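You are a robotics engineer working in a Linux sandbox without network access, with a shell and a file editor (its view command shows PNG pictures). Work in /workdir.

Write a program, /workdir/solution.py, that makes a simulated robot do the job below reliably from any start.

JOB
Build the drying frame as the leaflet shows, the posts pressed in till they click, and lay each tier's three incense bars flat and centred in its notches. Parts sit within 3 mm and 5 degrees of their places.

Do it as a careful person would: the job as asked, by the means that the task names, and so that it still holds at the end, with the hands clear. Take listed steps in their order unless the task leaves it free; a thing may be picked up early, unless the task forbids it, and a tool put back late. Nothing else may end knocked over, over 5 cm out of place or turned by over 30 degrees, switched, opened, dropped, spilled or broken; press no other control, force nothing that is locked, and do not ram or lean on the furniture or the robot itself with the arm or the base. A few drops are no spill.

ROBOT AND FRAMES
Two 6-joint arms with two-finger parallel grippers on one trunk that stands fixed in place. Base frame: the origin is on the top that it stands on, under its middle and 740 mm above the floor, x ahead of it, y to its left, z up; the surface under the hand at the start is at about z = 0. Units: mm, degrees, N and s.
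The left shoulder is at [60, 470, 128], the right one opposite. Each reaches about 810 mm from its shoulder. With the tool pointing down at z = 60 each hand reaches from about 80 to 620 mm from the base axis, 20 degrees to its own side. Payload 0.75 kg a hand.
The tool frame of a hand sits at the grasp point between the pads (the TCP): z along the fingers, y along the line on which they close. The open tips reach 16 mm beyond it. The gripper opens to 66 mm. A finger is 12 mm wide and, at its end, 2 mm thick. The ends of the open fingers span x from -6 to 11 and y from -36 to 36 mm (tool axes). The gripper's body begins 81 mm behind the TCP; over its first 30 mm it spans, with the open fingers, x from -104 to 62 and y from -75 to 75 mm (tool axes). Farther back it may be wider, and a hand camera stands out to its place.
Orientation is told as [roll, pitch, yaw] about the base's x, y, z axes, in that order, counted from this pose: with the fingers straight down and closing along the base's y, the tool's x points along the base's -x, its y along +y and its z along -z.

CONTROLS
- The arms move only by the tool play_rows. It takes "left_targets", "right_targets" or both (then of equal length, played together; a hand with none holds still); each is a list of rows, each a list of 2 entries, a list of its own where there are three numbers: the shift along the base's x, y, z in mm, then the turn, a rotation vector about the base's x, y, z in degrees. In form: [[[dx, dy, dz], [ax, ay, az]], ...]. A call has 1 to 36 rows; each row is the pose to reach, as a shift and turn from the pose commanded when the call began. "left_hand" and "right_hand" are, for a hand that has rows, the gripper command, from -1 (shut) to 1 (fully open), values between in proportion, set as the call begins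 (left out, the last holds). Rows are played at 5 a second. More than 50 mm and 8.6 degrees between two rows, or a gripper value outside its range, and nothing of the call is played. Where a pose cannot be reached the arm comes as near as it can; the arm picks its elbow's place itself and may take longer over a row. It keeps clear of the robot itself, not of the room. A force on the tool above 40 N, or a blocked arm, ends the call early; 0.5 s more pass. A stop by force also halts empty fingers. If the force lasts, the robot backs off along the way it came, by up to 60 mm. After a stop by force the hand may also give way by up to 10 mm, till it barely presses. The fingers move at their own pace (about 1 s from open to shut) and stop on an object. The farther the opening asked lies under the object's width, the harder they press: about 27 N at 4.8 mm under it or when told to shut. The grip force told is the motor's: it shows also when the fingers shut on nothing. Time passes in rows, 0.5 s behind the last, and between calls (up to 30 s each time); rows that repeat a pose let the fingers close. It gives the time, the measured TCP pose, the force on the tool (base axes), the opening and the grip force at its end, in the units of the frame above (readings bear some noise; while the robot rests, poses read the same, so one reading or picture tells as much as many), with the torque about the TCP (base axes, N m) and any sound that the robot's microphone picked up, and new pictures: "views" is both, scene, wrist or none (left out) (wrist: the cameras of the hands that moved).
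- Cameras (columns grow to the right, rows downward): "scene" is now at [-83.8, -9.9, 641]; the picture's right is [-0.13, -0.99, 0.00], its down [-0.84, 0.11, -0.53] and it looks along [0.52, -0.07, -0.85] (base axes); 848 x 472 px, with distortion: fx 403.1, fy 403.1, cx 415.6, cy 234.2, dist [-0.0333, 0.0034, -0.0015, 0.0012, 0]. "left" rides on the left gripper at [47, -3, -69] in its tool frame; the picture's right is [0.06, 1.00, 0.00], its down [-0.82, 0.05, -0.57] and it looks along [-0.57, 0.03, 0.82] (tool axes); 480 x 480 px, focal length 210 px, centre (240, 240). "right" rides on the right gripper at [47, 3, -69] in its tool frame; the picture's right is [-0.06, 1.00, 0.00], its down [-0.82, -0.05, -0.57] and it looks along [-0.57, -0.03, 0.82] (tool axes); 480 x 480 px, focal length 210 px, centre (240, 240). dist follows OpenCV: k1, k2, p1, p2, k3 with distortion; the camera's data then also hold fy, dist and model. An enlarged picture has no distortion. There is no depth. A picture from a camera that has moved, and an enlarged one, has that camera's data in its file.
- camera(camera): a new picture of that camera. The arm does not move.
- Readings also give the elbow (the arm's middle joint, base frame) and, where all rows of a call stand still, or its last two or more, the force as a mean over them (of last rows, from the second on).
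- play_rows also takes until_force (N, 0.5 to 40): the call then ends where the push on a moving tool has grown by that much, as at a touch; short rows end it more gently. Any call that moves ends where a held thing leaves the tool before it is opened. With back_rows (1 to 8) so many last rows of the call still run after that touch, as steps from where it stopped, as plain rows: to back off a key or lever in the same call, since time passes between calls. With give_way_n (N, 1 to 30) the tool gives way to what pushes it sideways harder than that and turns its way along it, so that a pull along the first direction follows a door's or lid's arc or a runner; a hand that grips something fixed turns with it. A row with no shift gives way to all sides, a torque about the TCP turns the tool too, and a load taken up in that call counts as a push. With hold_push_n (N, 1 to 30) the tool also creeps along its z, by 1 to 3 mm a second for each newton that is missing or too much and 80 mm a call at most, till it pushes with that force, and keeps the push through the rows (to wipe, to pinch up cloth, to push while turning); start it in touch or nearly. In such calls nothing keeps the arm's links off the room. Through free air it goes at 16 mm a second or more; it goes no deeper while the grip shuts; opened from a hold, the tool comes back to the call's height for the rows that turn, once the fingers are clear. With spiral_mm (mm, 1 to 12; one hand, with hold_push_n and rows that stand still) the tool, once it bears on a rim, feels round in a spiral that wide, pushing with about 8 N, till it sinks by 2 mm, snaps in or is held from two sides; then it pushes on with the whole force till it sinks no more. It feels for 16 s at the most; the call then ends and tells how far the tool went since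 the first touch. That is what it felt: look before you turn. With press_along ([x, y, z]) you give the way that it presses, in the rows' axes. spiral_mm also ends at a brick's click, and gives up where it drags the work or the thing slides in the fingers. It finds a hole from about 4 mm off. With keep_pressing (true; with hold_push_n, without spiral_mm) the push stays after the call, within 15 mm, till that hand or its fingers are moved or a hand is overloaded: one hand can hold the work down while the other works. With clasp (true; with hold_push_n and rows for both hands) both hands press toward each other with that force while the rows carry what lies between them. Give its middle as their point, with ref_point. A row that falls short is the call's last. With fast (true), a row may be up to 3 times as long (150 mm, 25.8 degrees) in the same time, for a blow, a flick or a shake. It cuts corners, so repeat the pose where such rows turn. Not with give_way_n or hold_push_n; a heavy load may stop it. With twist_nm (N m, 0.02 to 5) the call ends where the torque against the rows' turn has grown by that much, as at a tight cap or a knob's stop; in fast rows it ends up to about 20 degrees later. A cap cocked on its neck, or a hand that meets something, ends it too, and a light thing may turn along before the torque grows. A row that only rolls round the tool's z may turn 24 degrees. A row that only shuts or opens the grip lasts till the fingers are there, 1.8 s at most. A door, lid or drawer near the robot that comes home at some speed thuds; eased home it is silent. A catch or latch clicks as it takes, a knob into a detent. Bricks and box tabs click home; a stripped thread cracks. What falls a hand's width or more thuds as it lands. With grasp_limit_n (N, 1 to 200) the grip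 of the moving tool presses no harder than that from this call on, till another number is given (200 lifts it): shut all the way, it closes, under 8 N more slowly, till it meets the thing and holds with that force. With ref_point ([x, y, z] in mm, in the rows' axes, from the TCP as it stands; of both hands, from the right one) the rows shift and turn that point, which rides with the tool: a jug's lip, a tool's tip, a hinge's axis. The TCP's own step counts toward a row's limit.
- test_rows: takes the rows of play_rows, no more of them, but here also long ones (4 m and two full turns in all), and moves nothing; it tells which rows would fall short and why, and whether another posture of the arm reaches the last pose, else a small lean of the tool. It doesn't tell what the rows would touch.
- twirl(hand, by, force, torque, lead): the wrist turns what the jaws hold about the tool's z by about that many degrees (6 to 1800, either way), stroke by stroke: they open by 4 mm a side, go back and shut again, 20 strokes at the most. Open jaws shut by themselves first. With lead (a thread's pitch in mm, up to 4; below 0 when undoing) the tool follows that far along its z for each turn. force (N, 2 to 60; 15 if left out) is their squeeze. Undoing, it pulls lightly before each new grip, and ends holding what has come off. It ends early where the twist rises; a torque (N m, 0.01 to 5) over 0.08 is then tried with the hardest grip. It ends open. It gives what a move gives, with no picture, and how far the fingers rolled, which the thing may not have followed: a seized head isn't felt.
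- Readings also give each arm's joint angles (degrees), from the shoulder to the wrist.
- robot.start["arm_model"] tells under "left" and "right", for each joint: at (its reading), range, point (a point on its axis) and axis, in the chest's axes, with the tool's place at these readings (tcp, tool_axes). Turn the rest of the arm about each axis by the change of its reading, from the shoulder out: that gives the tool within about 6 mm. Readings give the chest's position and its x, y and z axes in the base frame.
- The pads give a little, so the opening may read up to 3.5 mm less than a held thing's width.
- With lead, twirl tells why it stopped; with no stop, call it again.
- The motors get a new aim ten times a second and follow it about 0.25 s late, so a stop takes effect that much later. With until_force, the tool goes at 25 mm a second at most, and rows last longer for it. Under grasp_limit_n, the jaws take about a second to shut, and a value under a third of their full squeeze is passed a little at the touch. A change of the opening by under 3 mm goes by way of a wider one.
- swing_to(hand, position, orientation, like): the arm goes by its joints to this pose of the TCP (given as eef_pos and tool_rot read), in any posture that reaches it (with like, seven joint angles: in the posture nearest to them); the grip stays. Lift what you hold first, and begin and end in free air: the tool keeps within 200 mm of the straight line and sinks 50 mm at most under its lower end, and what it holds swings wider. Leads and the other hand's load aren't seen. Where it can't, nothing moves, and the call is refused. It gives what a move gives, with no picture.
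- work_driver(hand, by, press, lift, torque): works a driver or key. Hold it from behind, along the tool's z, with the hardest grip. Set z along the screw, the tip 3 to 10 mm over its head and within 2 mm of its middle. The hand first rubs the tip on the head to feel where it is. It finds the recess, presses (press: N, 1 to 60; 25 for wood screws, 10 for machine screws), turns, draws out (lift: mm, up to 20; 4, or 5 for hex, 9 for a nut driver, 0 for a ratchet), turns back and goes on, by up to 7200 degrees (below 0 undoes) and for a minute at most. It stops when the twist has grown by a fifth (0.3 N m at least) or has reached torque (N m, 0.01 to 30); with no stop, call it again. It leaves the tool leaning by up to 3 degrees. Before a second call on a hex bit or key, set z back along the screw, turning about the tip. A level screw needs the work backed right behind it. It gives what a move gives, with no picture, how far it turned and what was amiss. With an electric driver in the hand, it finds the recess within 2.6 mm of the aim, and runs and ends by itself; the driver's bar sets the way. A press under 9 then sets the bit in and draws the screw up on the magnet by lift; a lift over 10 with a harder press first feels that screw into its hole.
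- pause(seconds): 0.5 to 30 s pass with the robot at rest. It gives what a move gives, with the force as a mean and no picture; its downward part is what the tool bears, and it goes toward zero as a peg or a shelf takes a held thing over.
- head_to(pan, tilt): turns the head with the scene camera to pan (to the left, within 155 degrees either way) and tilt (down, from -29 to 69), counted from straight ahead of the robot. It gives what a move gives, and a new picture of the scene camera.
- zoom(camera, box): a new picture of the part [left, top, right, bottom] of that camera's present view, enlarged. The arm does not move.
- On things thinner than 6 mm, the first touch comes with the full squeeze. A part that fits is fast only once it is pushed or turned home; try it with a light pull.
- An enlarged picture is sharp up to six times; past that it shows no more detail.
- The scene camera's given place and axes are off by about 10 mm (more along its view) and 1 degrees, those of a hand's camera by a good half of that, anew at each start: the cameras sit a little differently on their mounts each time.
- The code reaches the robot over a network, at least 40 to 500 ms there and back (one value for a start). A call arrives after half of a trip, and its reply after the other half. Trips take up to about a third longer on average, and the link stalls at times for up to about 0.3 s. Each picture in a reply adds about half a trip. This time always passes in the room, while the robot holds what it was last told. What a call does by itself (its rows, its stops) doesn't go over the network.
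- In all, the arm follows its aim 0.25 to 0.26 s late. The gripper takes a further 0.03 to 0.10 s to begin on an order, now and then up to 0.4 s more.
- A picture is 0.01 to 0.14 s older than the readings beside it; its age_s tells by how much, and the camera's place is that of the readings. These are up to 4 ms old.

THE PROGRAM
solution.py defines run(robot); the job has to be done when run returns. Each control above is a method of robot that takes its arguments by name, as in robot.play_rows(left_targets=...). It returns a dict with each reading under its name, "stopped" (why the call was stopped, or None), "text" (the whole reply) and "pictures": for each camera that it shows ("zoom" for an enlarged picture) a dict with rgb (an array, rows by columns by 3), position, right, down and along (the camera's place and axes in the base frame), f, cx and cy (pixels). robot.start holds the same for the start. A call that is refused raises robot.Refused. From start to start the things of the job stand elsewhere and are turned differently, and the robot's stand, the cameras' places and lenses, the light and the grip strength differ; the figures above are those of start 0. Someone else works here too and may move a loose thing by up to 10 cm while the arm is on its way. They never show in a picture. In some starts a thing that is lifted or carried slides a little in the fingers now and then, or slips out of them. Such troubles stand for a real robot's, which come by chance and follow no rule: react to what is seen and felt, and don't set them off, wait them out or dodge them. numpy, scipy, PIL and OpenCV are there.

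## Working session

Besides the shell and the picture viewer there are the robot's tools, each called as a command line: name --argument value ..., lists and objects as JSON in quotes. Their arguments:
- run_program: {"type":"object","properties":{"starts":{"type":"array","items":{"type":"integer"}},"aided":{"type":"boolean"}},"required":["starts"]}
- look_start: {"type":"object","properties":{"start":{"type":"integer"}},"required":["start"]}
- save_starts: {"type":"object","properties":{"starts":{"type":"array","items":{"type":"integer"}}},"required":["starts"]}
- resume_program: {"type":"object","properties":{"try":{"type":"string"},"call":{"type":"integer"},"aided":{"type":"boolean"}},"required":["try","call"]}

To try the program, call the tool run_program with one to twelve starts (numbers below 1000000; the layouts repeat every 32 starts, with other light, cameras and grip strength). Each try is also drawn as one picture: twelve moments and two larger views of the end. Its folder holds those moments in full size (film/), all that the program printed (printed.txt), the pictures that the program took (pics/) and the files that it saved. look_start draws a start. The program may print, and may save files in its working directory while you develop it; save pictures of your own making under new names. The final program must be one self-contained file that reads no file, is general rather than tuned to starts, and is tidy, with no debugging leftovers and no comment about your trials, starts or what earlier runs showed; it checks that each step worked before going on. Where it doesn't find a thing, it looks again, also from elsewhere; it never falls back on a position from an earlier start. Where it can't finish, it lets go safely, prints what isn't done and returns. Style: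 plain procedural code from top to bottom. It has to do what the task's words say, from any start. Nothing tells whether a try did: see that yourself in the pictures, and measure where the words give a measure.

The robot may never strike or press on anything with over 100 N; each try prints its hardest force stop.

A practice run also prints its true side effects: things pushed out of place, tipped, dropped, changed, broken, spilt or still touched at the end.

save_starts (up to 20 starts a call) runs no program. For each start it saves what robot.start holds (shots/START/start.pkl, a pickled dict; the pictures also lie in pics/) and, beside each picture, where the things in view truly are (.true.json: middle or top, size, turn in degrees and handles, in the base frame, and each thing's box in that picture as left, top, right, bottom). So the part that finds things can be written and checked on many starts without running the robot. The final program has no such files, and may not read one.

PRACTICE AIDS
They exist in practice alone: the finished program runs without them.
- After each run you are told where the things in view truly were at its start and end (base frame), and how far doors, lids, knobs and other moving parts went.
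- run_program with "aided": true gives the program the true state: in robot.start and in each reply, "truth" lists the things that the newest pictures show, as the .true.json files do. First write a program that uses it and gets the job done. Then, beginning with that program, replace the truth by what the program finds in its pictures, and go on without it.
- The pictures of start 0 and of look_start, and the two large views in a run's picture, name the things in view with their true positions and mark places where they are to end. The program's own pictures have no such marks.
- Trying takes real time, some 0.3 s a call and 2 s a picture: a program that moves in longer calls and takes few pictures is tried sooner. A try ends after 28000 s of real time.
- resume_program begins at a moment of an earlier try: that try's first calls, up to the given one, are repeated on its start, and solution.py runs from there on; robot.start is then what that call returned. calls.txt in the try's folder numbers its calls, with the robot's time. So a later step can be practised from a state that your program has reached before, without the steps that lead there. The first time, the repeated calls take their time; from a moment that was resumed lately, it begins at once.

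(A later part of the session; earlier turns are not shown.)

```bash
cd /workdir; cat src/z_run.py
```

```text
# ---------------------------------------------------------------- the job

HEAD_TILT = 64
MOST_MISHAPS, MOST_MOVES = 8, 60


def wake_up(robot):
    world.robot, world.reading, world.random = robot, robot.start, np.random.default_rng(0)
    world.things, world.mirages, world.balance, world.scene_error = [], [], {}, np.eye(4)
    world.snapped, world.upset, world.corrections = False, False, 0
    world.arms = [new_arm(name) for name in SIDES]
    for arm in world.arms:
        arm.mount, arm.parked = built_mount(arm), True
        arm.rest = joints_for(arm, shift(290, 400 * SIDES[arm.name], 275) @ DOWN)
        make_view(arm.name, robot.start["pictures"][arm.name], np.eye(4), np.zeros(6))
        follow(arm, joint_line(joints(arm), arm.rest))


def look_closer(view):
    """Enlarges the places where a missing part may lie."""
    for kind, part in SHAPES.items():
        for pose in likely_places(view, part, 0, lacking(kind) + 2) if lacking(kind) else []:
            if lacking(kind):
                find_missing(scene_view(carry(pose, CORNERS * (part.size / 2 + 20))))


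def look_around():
    """Looks for the missing things in enlarged parts of the scene, straight ahead and to both sides."""
    for pan in (0, 35, -35):
        if any(map(lacking, NEEDED)):
            aim_head(pan, HEAD_TILT)
        for left in (0.25, 0, 0.5):
            for top in (0, 0.25, 0.5):
                if any(map(lacking, NEEDED)):
                    find_missing(zoom_view(np.array([left, top, left + 0.5, top + 0.5]) * np.tile(world.scene.size, 2)))
    if world.pan:
        aim_head(0, HEAD_TILT)


def look_from_above():
    """Looks for the missing things with the hands' cameras, round the frame and all over the table."""
    x, y = world.base.pose[:2, 3]
    for arm in [arm for arm in world.arms if not arm.load]:
        side = SIDES[arm.name]
        for point in ((x, y), (x + 60, y + 170 * side), (520, 400 * side), (250, 330 * side), (120, 150 * side)):
            for pose in varied_viewpoints(arm, np.array([*point, 0]), 2) if any(map(lacking, NEEDED)) else []:
                go_to(arm, pose)
                find_missing(hand_view(arm))
        park(arm)


def get_bearings():
    """Finds the room and the things, and learns the true places of the cameras and hands."""
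    world.things = []
    aim_head(0, HEAD_TILT)
    view = scene_view()
    find_table(view)
    find_missing(view)
    look_around()
    if lacking("base"):
        raise Trouble("the base is not in sight")
    world.base = things_of("base")[0]
    world.base.pose = shift(*world.base.pose[:3, 3]) @ turn("z", (heading(world.base.pose) + 90) % 180 - 90)
    world.right, first_seen = max(world.right, -600), world.base.pose
    find_leaflet(view)
    dbg("room", world.far, world.right, world.leaflet)  #D
    calibrate_arms()
    again = test_place(scene_view(), "base", first_seen, level_doubt(first_seen, 1, 0.3, 1, 0.3), [])
    dbg("base again", gap(first_seen, again.pose), again.score)  #D
    if again.score < 0.5:
        raise Trouble("the base has been moved")
    world.things = [world.base]
    calibrate_scene([12, 12, 15, 1.2, 1.2, 1.2])
    view = scene_view()
    find_table(view)
    find_leaflet(view)
    dbg("room", world.far, world.right, world.leaflet)  #D
    survey()


def survey():
    """Checks what is known against a new picture and looks for all that is missing."""
    view, world.mirages = scene_view(), []
    find_frame(view)
    forget_moved(view)
    if world.upset:
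        look_closer(view)
    else:
        find_missing(view)
    look_around()
    look_from_above()
    world.sure = True
    dbg([(t.kind, t.pose[:2, 3].round().tolist(), round(heading(t.pose))) for t in loose_things()])  #D


def withdraw(arm):
    """After a mishap: finds out whether the hand still holds its part, and takes it out of the way."""
    thing, arm.load = arm.load, None
    if thing:
        set_grip(arm, 0)
        play(arm, [arm.command] * 5)
        if opening(arm) > EMPTY:
            arm.load = thing
        else:
            forget(thing)
    park(arm)


def advance():
    """Checks the uppermost parts of the frame and moves one more part. Tells whether the frame is finished."""
    if not world.sure:
        world.upset = True
        survey()
    checkpoint()  #D
    if not check_placed():
        return False
    if not steps_left():
        return True
    kind, tier = steps_left()[0]
    slots = free_slots(kind, tier)[:1 if kind == "post" else None]
    loaded = [arm for arm in world.arms if arm.load]
    if loaded:
        deliver(loaded[0], slots if loaded[0].load.kind == kind else [])
    else:
        fetch(kind, slots)
    park(*world.arms)
    return False


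def persist(step):
    """Does a step; after each mishap it takes the hands away and tries again."""
    for world.mishaps in range(MOST_MISHAPS + 1):
        try:
            for arm in world.arms if world.mishaps else []:
                withdraw(arm)
            return step()
        except (Trouble, world.robot.Refused) as trouble:
            print("Mishap:", trouble)
            world.sure = False
            dbg("MISHAP", trouble)  #D
    raise Trouble("too many mishaps in a row")


def let_go_safely():
    for arm in world.arms:
        if arm.load:
            put_aside(arm)
        park(arm)


def run(robot):
    wake_up(robot)
    try:
        persist(get_bearings)
        for _ in range(MOST_MOVES):
            if persist(advance):
                print("The frame is built and filled.")
                return
        raise Trouble("the parts do not stay in their places")
    except Trouble as trouble:
        left = [STEPS[step] for step in steps_left()] or ["the last check"]
        print(f"Giving up: {trouble}. Not done: {', '.join(left)}.")
    try:
        persist(let_go_safely)
    except Trouble:
        print("The hands could not be taken clear.")
```

```bash
cd /workdir; cat src/j_hands.py
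```

```text
# ---------------------------------------------------------------- picking and placing

# The doubt about a held part that sits as it was gripped, and about one that may have slid.
SNUG, SLIDDEN = [1.5, 0.7, 1, 1.2, 1.5, 1.2], [9, 0.7, 3, 1.2, 7, 1.2]


def look_at(arm, thing):
    """Measures with the hand's camera where a thing lies. Returns how far it is from where it was thought."""
    if stands(thing):
        doubt = level_doubt(thing.pose, 5, 0, 0.5, 1.5)
    elif lies_flat(thing.kind, thing.pose):
        doubt = level_doubt(thing.pose, 5, 3, 1.5 if thing.kind == "rail" else 0.5, 0.3)
    else:
        doubt = level_doubt(thing.pose, 4, 2, 1, 1)
    view = hand_view(arm)
    body = test_place(view, thing.kind, thing.pose, doubt, without(world.things, thing))
    dbg("look", thing.kind, gap(thing.pose, body.pose), body.match, body.shown, body.score, body.in_sight)  #D
    snap("look", [view], [body])  #D
    if body.score < 0.4:
        forget(thing)
        raise Trouble(f"the {thing.kind} is not where it was")
    moved, thing.pose = norm(body.pose[:3, 3] - thing.pose[:3, 3]), body.pose
    return moved


def held_guess(arm, doubt):
    """The held part, free to shift and to swivel between the pads."""
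    at_pads = arm.in_hand.copy()
    at_pads[:3, 3] = PAD
    return guess(tool(arm) @ at_pads, doubt, [(SHAPES[arm.load.kind], inv(at_pads) @ arm.in_hand)])


def find_load(arm, views, others):
    """Fits the held part where it should be and, in case it has slid, wherever a view finds it."""
    options = [held_guess(arm, SNUG)]
    fit(views, options, others, sought=[])
    for view in views:
        options.append(held_guess(arm, SLIDDEN))
        search(view, options[-1], blocks_of(others))
        fit(views, options[-1:], others, sought=[])
    merits = [held.match @ held.shown for held in options]
    dbg("load", *[f"{held.doubt @ held.steps} {held.match} {merit:.0f} |" for held, merit in zip(options, merits)])  #D
    merits[0] *= 1.04
    return options[np.argmax(merits)]


def take_in(arm, held):
    arm.in_hand = inv(tool(arm)) @ held.pose @ held.parts[0][1]


def grasp(plan):
    arm, thing = plan.arm, plan.thing
    thing.pose = plan.pose
    set_grip(arm, plan.width)
    go_to(arm, shift(z=HOVER) @ thing.pose @ plan.approach)
    if look_at(arm, thing) > 6:
        go_straight(arm, shift(z=HOVER) @ thing.pose @ plan.approach)
        look_at(arm, thing)
    propped = not (stands(thing) or lies_flat(thing.kind, thing.pose))
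    target = shift(z=-1.5 * propped) @ thing.pose @ plan.approach
    top = corners_of(SHAPES[thing.kind], thing.pose)[:, 2].max()
    settle(arm, shift(z=min(top + 5 - carry(target, TIP_CORNERS)[:, 2].min(), HOVER)) @ target, [PAD], 1.2)
    miss = go_straight(arm, target, 8, free=False)
    dbg("down", miss)  #D
    if norm(miss) > 6.5:
        raise Trouble(f"the fingers do not get down to the {thing.kind}")
    set_grip(arm, 0, grasp_limit_n=12 if thing.kind in TIERS else 200)
    play(arm, [arm.command] * 3)
    dbg("shut", opening(arm), world.reading[arm.name + "_finger_force"], gap(target, tool(arm)))  #D
    width = opening(arm) + 1
    fits = abs(width - held_width(thing.kind, plan.grip)) <= 2.2
    if not fits and not (thing.kind in TIERS and abs(width - 13) < 4):
        set_grip(arm, max(plan.width, width + 5))
        forget(thing)
        raise Trouble(f"the {thing.kind} does not lie between the fingers as it should")
    arm.load, arm.in_hand = thing, shift(*(inv(tool(arm)) @ target)[:3, 3] * [1, 0, 1]) @ inv(plan.grip)
    arm.setbacks = 0
    if not fits:
        arm.in_hand = arm.in_hand @ turn("x", 90 - 2 * roll_of(thing.kind, thing.pose))
        raise Trouble(f"the {thing.kind} has rolled over between the fingers")


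def pick(plan):
    grasp(plan)
    go_straight(plan.arm, shift(z=28) @ tool(plan.arm), 8, free=False)


def aim(arm, slot):
    """Measures how the part sits in the hand and where the frame is, as this arm reckons places.
    Returns the tool pose that puts the part in its slot."""
    hand = hand_view(arm)
    bars = parts_of(laid_bars())
    load = [(SHAPES[arm.load.kind], tool(arm) @ arm.in_hand)]
    scene = scene_view(np.vstack([corners_of(SHAPES["base"], world.base.pose), corners_of(*load[0])]))
    locate_frame(scene, bars + load)
    frame = guess(world.base.pose, [2.5, 2.5, 2, 0.4, 0.4, 0.6], frame_parts())
    fit([hand], [frame], bars + load, sought=[])
    scene.eye = guess(frame.pose @ inv(world.base.pose) @ scene.eye.pose, np.zeros(6))
    held = find_load(arm, [scene, hand], bars + [(part, frame.pose @ at) for part, at in frame.parts])
    scene.eye = guess(scene.eye.pose, [4, 4, 4, 0.3, 0.3, 0.5])
    fit([scene, hand], [frame, held], bars, sought=[])
    dbg("aim frame", frame.doubt @ frame.steps, frame.match, frame.shown, "held", held.doubt @ held.steps, held.match, held.shown)  #D
    snap("aim", [scene, hand], [frame, held])  #D
    if held.match @ held.shown < 0.4 * max(held.shown.sum(), 50):
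        raise Trouble(f"it is unclear how the {arm.load.kind} sits in the hand")
    take_in(arm, held)
    return frame.pose @ slot @ inv(arm.in_hand)


def ends_of(arm):
    """The two ends of the held part, in the tool frame."""
    return carry(arm.in_hand, np.outer([-0.45, 0.45], [SHAPES[arm.load.kind].size[0], 0, 0]))


def let_go(arm):
    thing, arm.load = arm.load, None
    thing.pose = tool(arm) @ arm.in_hand
    set_grip(arm, opening(arm) + 9)
    play(arm, [arm.command] * 2)


def height_over(arm, goal):
    return (carry(tool(arm), [PAD]) - carry(goal, [PAD]))[0, 2]


def work_down(arm, goal, height):
    """Bears down on the held part and sways it till it has sunk to that height over its goal."""
    for force, sway in ((4, 2.5), (5, 4), (7, 5), (9, 6.5)):
        if height_over(arm, goal) > height and arm.load.kind not in TIERS:
            push_down(arm, shift(z=height_over(arm, goal)) @ goal, force, sway)
            dbg("sway", force, gap(goal, tool(arm)), world.reading[arm.name + "_force"])  #D
    return height_over(arm, goal) <= height


def press_home(arm, goal):
    """Presses the held post into its hole, ever harder, till it clicks."""
    for force in (3, 5, 7, 10, 13, 16):
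        if not world.snapped:
            push_down(arm, goal, force, 3 * (force > 7))
            dbg("press", force, gap(goal, tool(arm)), world.reading[arm.name + "_force"], world.snapped)  #D
    push_down(arm, tool(arm), 0)
    return world.snapped


def line_up(arm, slot, height):
    """Brings the held part to that height over its slot. Returns the tool pose for the slot itself."""
    for _ in range(5):
        goal = aim(arm, slot)
        above = shift(z=height) @ goal
        far = miss_of(arm, above, ends_of(arm))
        if far > 14 or room_at(arm, joints_for(arm, above), opening(arm), obstacles(arm))[0] < 0:
            go_to(arm, shift(z=8) @ above)
        else:
            settle(arm, above, ends_of(arm), 1.2)
        if far < 3:
            break
    if far > 6:
        raise Trouble(f"the {arm.load.kind} does not come over its place")
    return goal


def put_in(arm, goal, entry):
    """Lowers the held part into its place. Tells whether it got home."""
    world.snapped = False
    miss = go_straight(arm, shift(z=entry - 9) @ goal, 5, free=False)
    dbg("entered", miss, world.reading[arm.name + "_force"])  #D
    if not work_down(arm, goal, entry - 5.5):
        return False
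    if height_over(arm, goal) > 0:
        miss = go_straight(arm, shift(z=-1) @ goal, 10, free=False)
    dbg("seated", miss, world.reading[arm.name + "_force"], world.snapped)  #D
    return press_home(arm, goal) if arm.load.kind == "post" else work_down(arm, goal, 3.5)


def place(arm, slot):
    thing = arm.load
    entry = entry_height(thing.kind, slot)
    go_to(arm, shift(z=entry + 15) @ world.base.pose @ slot @ inv(arm.in_hand))
    for _ in range(3):
        goal = line_up(arm, slot, entry + 7)
        if put_in(arm, goal, entry):
            let_go(arm)
            thing.slot, thing.pose, world.corrections = slot, world.base.pose @ slot, 0
            return
        seated = height_over(arm, goal) < 3
        go_straight(arm, shift(z=entry + 15) @ goal, 8, free=False)
        if seated and thing.kind == "post" and not thing.foot_known:
            arm.in_hand, thing.foot_known = arm.in_hand @ turn("z", 180), True
            raise Trouble("the post does not click with this end down")
    raise Trouble(f"the {thing.kind} does not go in")


def lay_down(arm, spot):
    """Sets the held part down. One that is set down tilted tips over as the fingers draw back, and is sought anew."""
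    thing, goal = arm.load, spot @ inv(arm.in_hand)
    go_to(arm, shift(z=25) @ goal)
    go_straight(arm, shift(z=-1.5) @ goal, 6, free=False)
    tipping = roll_of(thing.kind, DOWN @ arm.in_hand) != 0 or abs(spot[2, 0]) > 0.2
    let_go(arm)
    thing.pose = laid_flat(thing.kind, spot)
    if tipping:
        world.sure = False
        forget(thing)
        go_straight(arm, shift(z=4) @ tool(arm) @ shift(z=-30), 5, free=False)


def put_aside(arm):
    """Sets the held part down on a free spot of the table, as flat as the grip allows."""
    thing, grips = arm.load, inv(arm.in_hand)[None]
    roll, part = roll_of(thing.kind, DOWN @ arm.in_hand), SHAPES[thing.kind]
    tilts = [turn("y", side * pitch) for pitch in (0, 2, 4, 8, 25, 50, 75) for side in (1, -1)]
    spots = [spot @ shift(z=-corners_of(part, tilt)[:, 2].min() - part.size[2] / 2) @ tilt
             for tilt, spot in product(tilts, free_spots(thing))]
    stops = (table_costs(arm, thing, spot, grips, (10,)) for spot in spots)
    for stop in [tipping_costs(arm, thing, roll, grips)] if roll else stops:
        if np.isfinite(stop.cost[0]):
            return lay_down(arm, stop.pose[0])
    raise Trouble(f"there is no spot to put the {thing.kind} down")


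def drag(plan):
    """The soft arm bears on the part with a few newtons when it is sent a little too deep."""
    arm, thing = plan.arm, plan.thing
    set_grip(arm, 0)
    go_to(arm, shift(z=HOVER) @ thing.pose @ plan.touch)
    look_at(arm, thing)
    touch = thing.pose @ plan.touch
    settle(arm, shift(z=8) @ touch, [PAD], 1.2)
    go_straight(arm, shift(z=-5) @ touch, 6, free=False)
    dbg("drag", gap(touch, tool(arm)), world.reading[arm.name + "_force"])  #D
    snap("drag", [hand_view(arm)], [])  #D
    go_straight(arm, shift(*plan.stroke[:2], -5) @ touch, 8, free=False)
    dbg("dragged", gap(touch, tool(arm)), world.reading[arm.name + "_force"])  #D
    snap("drag", [hand_view(arm)], [])  #D
    go_straight(arm, shift(z=20) @ tool(arm), 8, free=False)
    thing.pose, world.sure = shift(*plan.stroke) @ thing.pose, False


def fetch(kind, slots):
    """Brings a part of that kind to one of the slots, or takes a step toward that."""
    due = [thing for thing in loose_things() if thing.kind == kind]
    if not due:
        raise Trouble(f"no {kind} is in sight")
    plan = plan_next(due, slots)
    if plan:
        dbg("plan", plan.thing.kind, plan.arm.name, plan.cost, plan.pose[:3, 3], plan.grip[:3, 3], plan.grip[:3, 2], plan.width, plan.in_frame, plan.goal[:3, 3])  #D
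        pick(plan)
        return (place if plan.in_frame else lay_down)(plan.arm, plan.goal)
    for plan in filter(None, map(plan_drag, due)):
        dbg("plan", "drag", plan.arm.name, plan.thing.pose[:3, 3], plan.stroke, plan.touch[:3, 3], plan.touch[:3, 2])  #D
        return drag(plan)
    for thing in due:
        forget(thing)
    raise Trouble(f"there is no way to bring a {kind} to its place")


def deliver(arm, slots):
    """Puts the held part into the slot that suits the grip best, or down if there is none."""
    options = [slot_costs(arm, arm.load, slot, inv(arm.in_hand)[None]) for slot in slots]
    best = min(options, key=lambda each: each.cost[0], default=None)
    arm.setbacks += 1
    if best and np.isfinite(best.cost[0]) and arm.setbacks <= 2 and not roll_of(arm.load.kind, DOWN @ arm.in_hand):
        place(arm, best.pose[0])
    else:
        put_aside(arm)


def put_right(thing, found):
    """Takes hold of a part that sits in the frame but not quite in its place, and moves it by what it is off."""
    slot, correction = thing.slot, gap(found, thing.pose)
    thing.slot, thing.pose = None, found
    world.corrections += 1
    try:
        plan = plan_move([thing], [slot])
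        if not np.isfinite(plan.cost):
            raise Trouble(f"a {thing.kind} that is not quite in its place is out of reach")
        grasp(plan)
        goal = nudged(thing.pose, correction) @ inv(plan.arm.in_hand)
        if thing.kind == "rail":
            work_down(plan.arm, goal, 0.5)
        else:
            settle(plan.arm, shift(z=0.5) @ goal, ends_of(plan.arm), 0.7)
        dbg("put right", correction, gap(goal, tool(plan.arm)))  #D
    finally:
        for arm in [arm for arm in world.arms if arm.load is thing]:
            let_go(arm)
        forget(thing)
        add_thing(thing.kind, world.base.pose @ slot, slot)
    park(plan.arm)


def measure_placed(view, thing):
    others = without(world.things, thing)
    if thing.kind == "rail":
        return test_threaded(view, thing.slot, others)
    doubt = (1, 0, 2, 0.5) if thing.kind == "post" else (5, 1.5, 0.2, 0.2)
    return test_place(view, thing.kind, thing.pose, level_doubt(thing.pose, *doubt), others)


def check_placed():
    """Measures the uppermost parts of the frame, and the bars under its uppermost rails, and sees to the first
    that is amiss. Tells whether all is well."""
    view = scene_view(corners_of(SHAPES["base"], shift(z=30) @ world.base.pose) + CORNERS * [0, 0, 50])
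    locate_frame(view, parts_of(laid_bars()))
    begun = [placed_in(*step) for step in STEPS if placed_in(*step)]
    uppermost = begun[-1] if begun else []
    covered = begun[-2] if len(begun) > 2 and uppermost[0].kind == "rail" else []
    for thing in uppermost + covered:
        body, on_top = measure_placed(view, thing), thing.kind == uppermost[0].kind
        along, across, up, _, _, askew = six_of(inv(thing.pose) @ body.pose)
        dbg("placed", thing.kind, six_of(inv(thing.pose) @ body.pose), body.match, body.shown, body.score, body.in_sight)  #D
        snap("placed", [view], [body])  #D
        if on_top and thing.kind != "post" and body.score < 0.3:
            forget(thing)
            raise Trouble(f"a {thing.kind} is not in its place")
        if on_top and thing.kind in TIERS and (abs(along) > 10 or abs(across) > 3.5 or abs(askew) > 3):
            thing.slot, thing.pose = None, body.pose
            return False
        off_centre = np.hypot(along, across) > min(2.1 + 0.2 * world.corrections + 0.3 * (not on_top), 3)
        if thing.kind == "rail" and up > 2.5 or thing.kind in TIERS and off_centre and (on_top or body.score > 0.6):
            put_right(thing, body.pose)
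            return False
    return True
```

```bash
cd /workdir; cat src/i_grip.py; cat build.py; cat mock.py
```

```text
# ---------------------------------------------------------------- choosing how to hold a part

PAD = np.array([3.5, 0.0, 12.0])
TIP_CORNERS = np.array([[-4.0, 0, 16], [10, 0, 16]])
POST_DEPTH, HOVER = 14.0, 45.0
STANDING = turn("y", -90)
# Where to hold a lying part: how far from its middle, how high the finger tips are, and at what cost.
RAIL_HOLDS = [(17, 7, 0), (17, 14, 0.7), (17, 17, 4), (50, 12, 3)]
BAR_HOLDS = [(4, 2, 0), (16, 2, 0.3), (28, 2, 1), (42, 2, 6)]


def slots_of(kind, tier=0):
    """The places of a tier's parts, in the frame of the base."""
    if kind == "post":
        return [shift(x, y, 12 - POST_DEPTH + POST_LENGTH / 2) @ STANDING for x, y in HOLES]
    if kind == "rail":
        return [shift(0, y, 26 + 28 * tier) for y in (-HOLE_Y, HOLE_Y)]
    return [shift(x, 0, 32.5 + 28 * tier) @ turn("z", 90) for x in NOTCHES]


def entry_height(kind, slot):
    """How far above its place a part begins to engage."""
    if kind == "rail":
        return 12 - POST_DEPTH + POST_LENGTH - (slot[2, 3] - 14)
    return POST_DEPTH if kind == "post" else 13.0


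def twins(thing):
    """The turns of a part that make no difference. The ends of a post look alike, but only its foot clicks."""
    ends = turn("z", np.array([0] if thing.foot_known else [0, 180]))
    rolls = turn("x", np.arange(0, 360, 15 if thing.kind == "post" else 360))
    return (ends[:, None] @ rolls).reshape(-1, 4, 4)


def post_grips(thing):
    """A post is held near its top. Where it lies, the finger tips can reach only just past its axis."""
    grips = []
    for lean in np.arange(-105, 106, 7.5):
        hand, side = turn("y", lean) @ DOWN @ shift(*-PAD), np.sign(lean)
        back = side * ((-side * carry(hand, TIP_CORNERS)[:, 0]).max() - 4.2)
        holds = [(40, 0, 0), (25, 0, 0.5)] if stands(thing) and abs(lean) <= 75 else []
        if abs(lean) >= 52:
            holds += [(35, back, 1)] + ([] if stands(thing) else [(20, back, 1.5), (5, back, 3)])
        for along, out, cost in holds:
            grips.append((shift(along) @ inv(STANDING) @ shift(out) @ hand, cost + (lean / 35) ** 2))
    return grips


def flat_grips(thing):
    """A rail or a bar is held from above. One that has rolled over is held by its top, so that it can be tipped."""
    roll, grips = roll_of(thing.kind, thing.pose), []
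    height = rolled_size(SHAPES[thing.kind], roll)[2]
    for lean in np.arange(-45, 46, 7.5):
        hand = turn("y", lean) @ DOWN @ shift(*-PAD)
        tips_down = -height / 2 - carry(hand, TIP_CORNERS)[:, 2].min()
        holds = RAIL_HOLDS if thing.kind == "rail" else BAR_HOLDS
        for (along, rise, cost), side, end in product(holds, (-1, 1), (0, 180) if roll else (0,)):
            offset = shift(side * along, 0, tips_down + (height - 8 if roll else rise))
            grips.append((turn("x", -roll) @ turn("z", end) @ offset @ hand, cost + (lean / 35) ** 2))
    return grips


def grips_for(thing):
    """Ways to hold a part: the tool's poses in the part's frame, and how awkward each is."""
    poses, costs = zip(*(post_grips if thing.kind == "post" else flat_grips)(thing))
    return np.array(poses), np.array(costs)


def held_width(kind, grip):
    return np.abs(grip[:3, 1]).round() @ SHAPES[kind].size if kind != "post" else SHAPES[kind].size[1]


def awkwardness(arm, poses, heights, width, around):
    """The cost of working at each tool pose and at these heights above it; infinite where it can't be done."""
    cost, poses = np.zeros(poses.shape[:-2]).ravel(), poses.reshape(-1, 4, 4)
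    for height in heights:
        left = np.flatnonzero(np.isfinite(cost))
        q = joints_for(arm, shift(z=height) @ poses[left])
        room = room_at(arm, q, width, around)
        limits = np.minimum(q - JOINT_LOW, JOINT_HIGH - q)
        strain = (np.c_[(12 - limits) / 6, (45 - q[:, 2]) / 12, (35 - q[:, 4]) / 10].clip(0) ** 2).sum(1)
        strain += ((11 - room).clip(0) / 3) ** 2 * (height > 0) + (24 - room).clip(0) / 5 * (height == heights[-1])
        fits = (room > 2.5) & (q[:, 4] > 12) & (limits > 3).all(1)
        cost[left] = np.where(fits, np.maximum(cost[left], strain), np.inf)
    sight = (poses @ arm.mount)[:, :3, 2]
    return cost + (1 + sight[:, 2]) * 2


def table_costs(arm, thing, pose, grips, slacks, roll=0.0, brush=0.0):
    """For each grip: its cost at a part in this pose, with the best twin pose and opening for it.
    With roll the hand comes in askew, and the part turns into line as the fingers shut."""
    part, poses = SHAPES[thing.kind], pose @ twins(thing)
    widths = held_width(thing.kind, grips[0]) + np.array(slacks)
    propped = abs(pose[2, 0]) < 0.9 and not lies_flat(thing.kind, pose)
    around = obstacles(arm, thing, extra=[(part, pose)], brush=np.array([brush, brush, 4 * (propped or brush > 0)]))
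    approach = shift(z=widths.max() / 2 * np.sin(np.radians(abs(roll)))) @ turn("x", roll) @ grips
    costs = np.array([awkwardness(arm, poses[:, None] @ approach, (0, 6, 20, HOVER), width, around)
                      for width in widths]).reshape(-1, len(grips)) + abs(roll) / 2 + 2 * brush
    best = costs.argmin(0)
    return Record(cost=costs.min(0), pose=poses[best % len(poses)], width=widths[best // len(poses)], approach=approach)


def source_costs(arm, thing, grips):
    """Ways to take hold of a part; the askew and the tight ones only if there is no easy one."""
    ways = [table_costs(arm, thing, thing.pose, grips, (24, 14, 8))]
    if ways[0].cost.min() > 10 and thing.kind != "post":
        ways += [table_costs(arm, thing, thing.pose, grips, (10,), roll) for roll in (-16, -8, 8, 16)]
    if min(way.cost.min() for way in ways) > 20:
        ways += [table_costs(arm, thing, thing.pose, grips, (8,), brush=brush) for brush in (4, 8)]
    return ways


def goal_costs(arm, thing, goals, grips, heights, slack):
    """For each grip: its cost at the best of some goals for the part, and which that is."""
    width = held_width(thing.kind, grips[0]) + slack
    costs = awkwardness(arm, goals[:, None] @ grips, heights, width, obstacles(arm, thing)).reshape(-1, len(grips))
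    return costs.min(0), costs.argmin(0)


def slot_costs(arm, thing, slot, grips):
    slots, top = slot @ twins(thing), entry_height(thing.kind, slot) + 15
    cost, best = goal_costs(arm, thing, world.base.pose @ slots, grips, (0, 6, top / 2, top, top + 10), 8)
    return Record(cost=cost, pose=slots[best], in_frame=True)


def tipping_costs(arm, thing, roll, grips):
    """The goals here are tilted so far that the rolled part, when let go, falls a quarter turn back."""
    part = SHAPES[thing.kind]
    tilt = turn("x", roll - np.sign(roll) * (58 if thing.kind == "rail" and roll != 180 else 50))
    rise = 1 - corners_of(part, tilt)[:, 2].min() - part.size[2] / 2
    goals = np.array([shift(z=rise) @ spot @ turn("z", end) @ tilt for spot in free_spots(thing) for end in (0, 180)])
    cost, best = goal_costs(arm, thing, goals, grips, (0, 8, 25, HOVER), 0)
    return Record(cost=cost + best / 20, pose=goals[best])


def best_plan(arm, thing, grips, source, target):
    total = grips[1] + source.cost + target.cost + world.random.uniform(0, min(world.mishaps, 4), len(source.cost))
    i = total.argmin()
    return Record(cost=total[i], arm=arm, thing=thing, pose=source.pose[i], grip=grips[0][i], width=source.width[i],
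                  approach=source.approach[i], goal=target.pose[i], in_frame=hasattr(target, "in_frame"))


def cheapest(plans):
    return min(plans, key=lambda plan: plan.cost, default=Record(cost=np.inf))


def separations(kind, poses, boxes):
    """For each pose of a part: its gap to the nearest of the boxes."""
    return np.min([separation(poses, SHAPES[kind].size / 2, np.broadcast_to(pose, poses.shape), half)
                   for pose, half in boxes], 0)


def free_spots(thing, keep_off=()):
    """Places on the open table between the arms where a part can be laid, the roomiest and nearest first."""
    size = SHAPES[thing.kind].size
    spots = np.array([shift(x, y, size[2] / 2) @ turn("z", angle) for x in range(110, 480, 25)
                      for y in range(-300, 301, 25) for angle in range(0, 360 if thing.foot_known else 180, 30)])
    wide = [(Record(size=part.size + 100), pose) for part, pose in parts_of(keep_off)]
    poses, halves = obstacles(world.arms[0], thing, extra=wide)
    room = separations(thing.kind, spots, zip(poses[1:], halves[1:]))
    cost = norm((spots[:, :2, 3] - [180, 0]) * [0.6, 1], axis=1) / 30 - room.clip(0, 40) / 6
    chosen = []
    for i in np.argsort(cost):
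        if room[i] > 14 and len(chosen) < 40 and all(np.abs(gap(spots[i], other)).max() > 26 for other in chosen):
            chosen.append(spots[i])
    return chosen


def plan_move(things, slots, keep_off=()):
    """How to take one of the things to one of the slots, or else to a spot from where it can get there.
    With no slots it is laid on any free spot. The cost is infinite if there is no way."""
    model, grips = things[0], grips_for(things[0])
    sources = [(arm, thing, source) for arm in world.arms for thing in things
               for source in source_costs(arm, thing, grips[0]) if np.isfinite(source.cost).any()]
    roll = roll_of(model.kind, model.pose)
    if roll:
        targets = {arm.name: tipping_costs(arm, model, roll, grips[0]) for arm in world.arms}
        return cheapest([best_plan(arm, thing, grips, source, targets[arm.name]) for arm, thing, source in sources])
    targets = [(arm, slot_costs(arm, model, slot, grips[0])) for arm in world.arms for slot in slots]
    best = cheapest([best_plan(arm, thing, grips, source, target)
                     for arm, thing, source in sources for placer, target in targets if placer is arm])
    for number, spot in enumerate(free_spots(model, keep_off) if sources and best.cost > 12 else []):
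        stops = {arm.name: table_costs(arm, model, spot, grips[0], (16,)) for arm in world.arms}
        relay = cheapest([best_plan(arm, thing, grips, source, stops[arm.name]) for arm, thing, source in sources])
        onward = [best_plan(arm, model, grips, stops[arm.name], target).cost for arm, target in targets]
        relay.cost += 8 + min(onward, default=0)
        best = cheapest([best, relay])
        if best.cost < 12 + number:
            break
    return best


def plan_next(due, slots):
    """The next part to move and how, or None. What lies awry is taken first. If the parts that are due
    can't be got at, a neighbour has to make way."""
    def distance(thing):
        return separations(thing.kind, thing.pose[None], [(pose, part.size / 2) for part, pose in parts_of(due)])[0]

    parts = without(loose_things(), *things_of("holder"))
    awry = sorted(filter(lies_awry, parts), key=lambda thing: -thing.pose[2, 3])
    choices = [([thing], slots if thing.kind == due[0].kind else []) for thing in awry] + [(without(due, *awry), slots)]
    choices += [([thing], []) for thing in sorted(without(parts, *due), key=distance) if distance(thing) < 40]
    for things, goals in choices:
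        plan = plan_move(things, goals, [] if goals else due) if things else cheapest([])
        if np.isfinite(plan.cost):
            return plan
    return None


def plan_drag(thing):
    """How to drag a part along its length, under the shut finger tips, to where the fingers get round it; or None."""
    length, _, height = rolled_size(SHAPES[thing.kind], roll_of(thing.kind, thing.pose))
    level, grips = shift(*thing.pose[:3, 3]) @ turn("z", heading(thing.pose)), grips_for(thing)[0]
    tips = product((-0.37, 0, 0.37), range(-30, 31, 10), (-20, 0, 20), (90, -90))
    hands = np.array([level @ shift(along * length) @ turn("x", lean) @ shift(z=height / 2) @ turn("y", rake)
                      @ turn("z", angle) @ DOWN @ shift(-3, 0, -16) for along, lean, rake, angle in tips])
    around = {arm.name: obstacles(arm, thing) for arm in world.arms}
    for far, way in product((40, 70, 100, 140, 190), (level[:3, 0], -level[:3, 0])):
        goal = shift(*far * way) @ thing.pose
        if hidden(goal[:3, 3] + way * length / 2, level[None, :3, 3], zip(*around["left"]))[0]:
            continue
        if all(table_costs(arm, thing, goal, grips, (14, 8)).cost.min() > 25 for arm in world.arms):
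            continue
        for stroke, arm in product((far * way, 30 * way), world.arms):
            costs = sum(awkwardness(arm, shift(*part * stroke) @ hands, (0, 10, HOVER), 0, around[arm.name])
                        for part in np.linspace(0, 1, 5))
            if np.isfinite(costs).any():
                return Record(arm=arm, thing=thing, stroke=stroke, touch=inv(thing.pose) @ hands[costs.argmin()])
    return None


import sys,glob,re
"""python3 build.py final | dev [extra.py]   (a dev build loads its harness from another file)"""
src=''.join(open(f).read() for f in sorted(glob.glob('src/*.py')))
if sys.argv[1]=='final':
    src=''.join(l for l in src.splitlines(True) if not re.search(r'#D$',l.rstrip())).rstrip()+'\n'
else:
    extra=open(sys.argv[2]).read() if len(sys.argv)>2 else ''
    open('harness.py','w').write(open('dev_head.py').read()+'\n'+extra+'''
_run=run
def run(robot):
    t=_time.time()
    try: _run(_Tap(robot))
    except Exception:
        import traceback; dbg(traceback.format_exc()); print(traceback.format_exc().splitlines()[-1])
    finally: dbg('real',_time.time()-t,'cpu',_time.process_time())
''')
    src+="\nexec(compile(open('/workdir/harness.py').read(),'/workdir/harness.py','exec'),globals())\n"
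open('solution.py','w').write(src)
"""kinematic stand-in for the robot: catches python errors in planning and handling"""
exec(open('t24.py').read().split("if __name__")[0])
QUIET=True; _dbg=dbg
def dbg(*a):
    if not QUIET or a[0] in('plan','MISHAP','turn'): _dbg(*a)
snap=lambda *a:None
class Mock:
    class Refused(Exception): pass
    def __init__(s):
        s.r=dict(world.reading); s.cmd={a.name:a.command for a in world.arms}; s.n=0
    def play_rows(s,**k):
        s.n+=1; s.r=dict(s.r,stopped=None,heard='snap')
        for a in world.arms:
            n=a.name
            if n+'_targets' in k:
                rows=np.array(k[n+'_targets']).reshape(-1,6); assert np.isfinite(rows).all() and len(rows)<=36
                P=[s.cmd[n]]+[nudged(s.cmd[n],r) for r in rows]
                for p,q in zip(P,P[1:]): g=gap(p,q); assert norm(g[:3])<50 and norm(g[3:])<8.6,g
                s.cmd[n]=P[-1]; s.r['time_s']=round(s.r['time_s']+len(rows)/5+1,1)
                q=joints_for(a,P[-1]); q=q+LAG[:,0]+LAG[:,1]*weight_torques(a,q); assert np.isfinite(q).all(); T=tool_at(a,q)
                s.r[n+'_eef_pos']=T[:3,3]; s.r[n+'_tool_rot']=Rotation.from_matrix((T@inv(DOWN))[:3,:3]).as_euler('xyz',degrees=True)
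                s.r[n+'_joint angles']=np.insert(q*([-1,1,1,-1,1,-1] if n=='left' else 1),2,0)
                if a.load: a.load.pose=T@a.in_hand
                if n+'_hand' in k:
                    w=(k[n+'_hand']+1)*33
                    for t in world.things:
                        o=inv(t.pose)@T@shift(*PAD); h=SHAPES[t.kind].size/2
                        if t is a.load: w=max(w,2*h[1]-1); t.pose=T@a.in_hand
                        elif (np.abs(o[:3,3])<h+2).all(): w=max(w,(2*h[1] if t.kind=='post' else 2*h[np.abs(o[:3,1]).argmax()])-1)
                    s.r[n+'_width']=w
        return s.r
def fit(views,bodies,others=(),sought=None):
    for b in bodies: b.match=np.ones(len(views)); b.shown=np.ones(len(views))*100
def search(*a): pass
def filled(*a): return 1,1
def hand_view(arm): return Record(eye=guess(tool(arm)@arm.mount,np.zeros(6)))
def scene_view(*a): return Record(eye=guess(np.eye(4),np.zeros(6)))
def survey(): world.sure=True
def test_threaded(view,slot,others): return Record(pose=world.base.pose@slot,score=1,match=1,shown=1,in_sight=1)
def setup(s):
    truth_world(s); world.robot=Mock(); world.random=np.random.default_rng(0); world.snapped=False; world.mishaps=0; world.corrections=0; world.upset=False; world.sure=True
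    for a in world.arms: a.parked=True; follow(a,joint_line(joints(a),a.rest))
    for k in NEEDED:
        if lacking(k): print('lacks',k,lacking(k))
if __name__=='__main__':
    for s in map(int,sys.argv[1:]):
        setup(s); t=time.time()
        wake_up=lambda r:None; get_bearings=lambda:None
        run(None); print(s,'calls',world.robot.n,'cpu',time.time()-t)
```

```bash
cd /workdir; export PYTHONPATH=.; time python3 mock.py 1 18 2>&1 | tail -12; cat t55.py | head -30
```

```text
Traceback (most recent call last):
  File "/workdir/mock.py", line 2, in <module>
    exec(open('t24.py').read().split("if __name__")[0])
    ~~~~^^^^^^^^^^^^^^^^^^^^^^^^^^^^^^^^^^^^^^^^^^^^^^^
  File "<string>", line 1, in <module>
  File "<string>", line 3, in <module>
  File "<string>", line 9, in <module>
ModuleNotFoundError: No module named 'cv2'
exec(open('rp.py').read())
ims=[]
for run in sys.argv[1:]:
    c=lines(run,' room ')[-1][0]; L=at(run,200); n,k,r=L[c]; p=unpack(r)['pictures']['zoom']
    v=make_view('scene',p,told_pose(p)@world.scene_error,np.zeros(6))
    top=np.dstack([from_above(v,p['rgb'][...,i],0) for i in range(3)]).astype(np.uint8)
    paper=from_above(v,~np.any(list(v.masks.values()),0),0); paper=cv2.morphologyEx(paper,cv2.MORPH_OPEN,np.ones((3,3)))>0.5
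    m=top.copy(); m[paper]=(255,0,255)
    ims+=[top[::-1,::-1][:130],m[::-1,::-1][:130]]
sheet(ims,2,scale=1.6)
real	0m0.084s
user	0m0.070s
sys	0m0.015s
```

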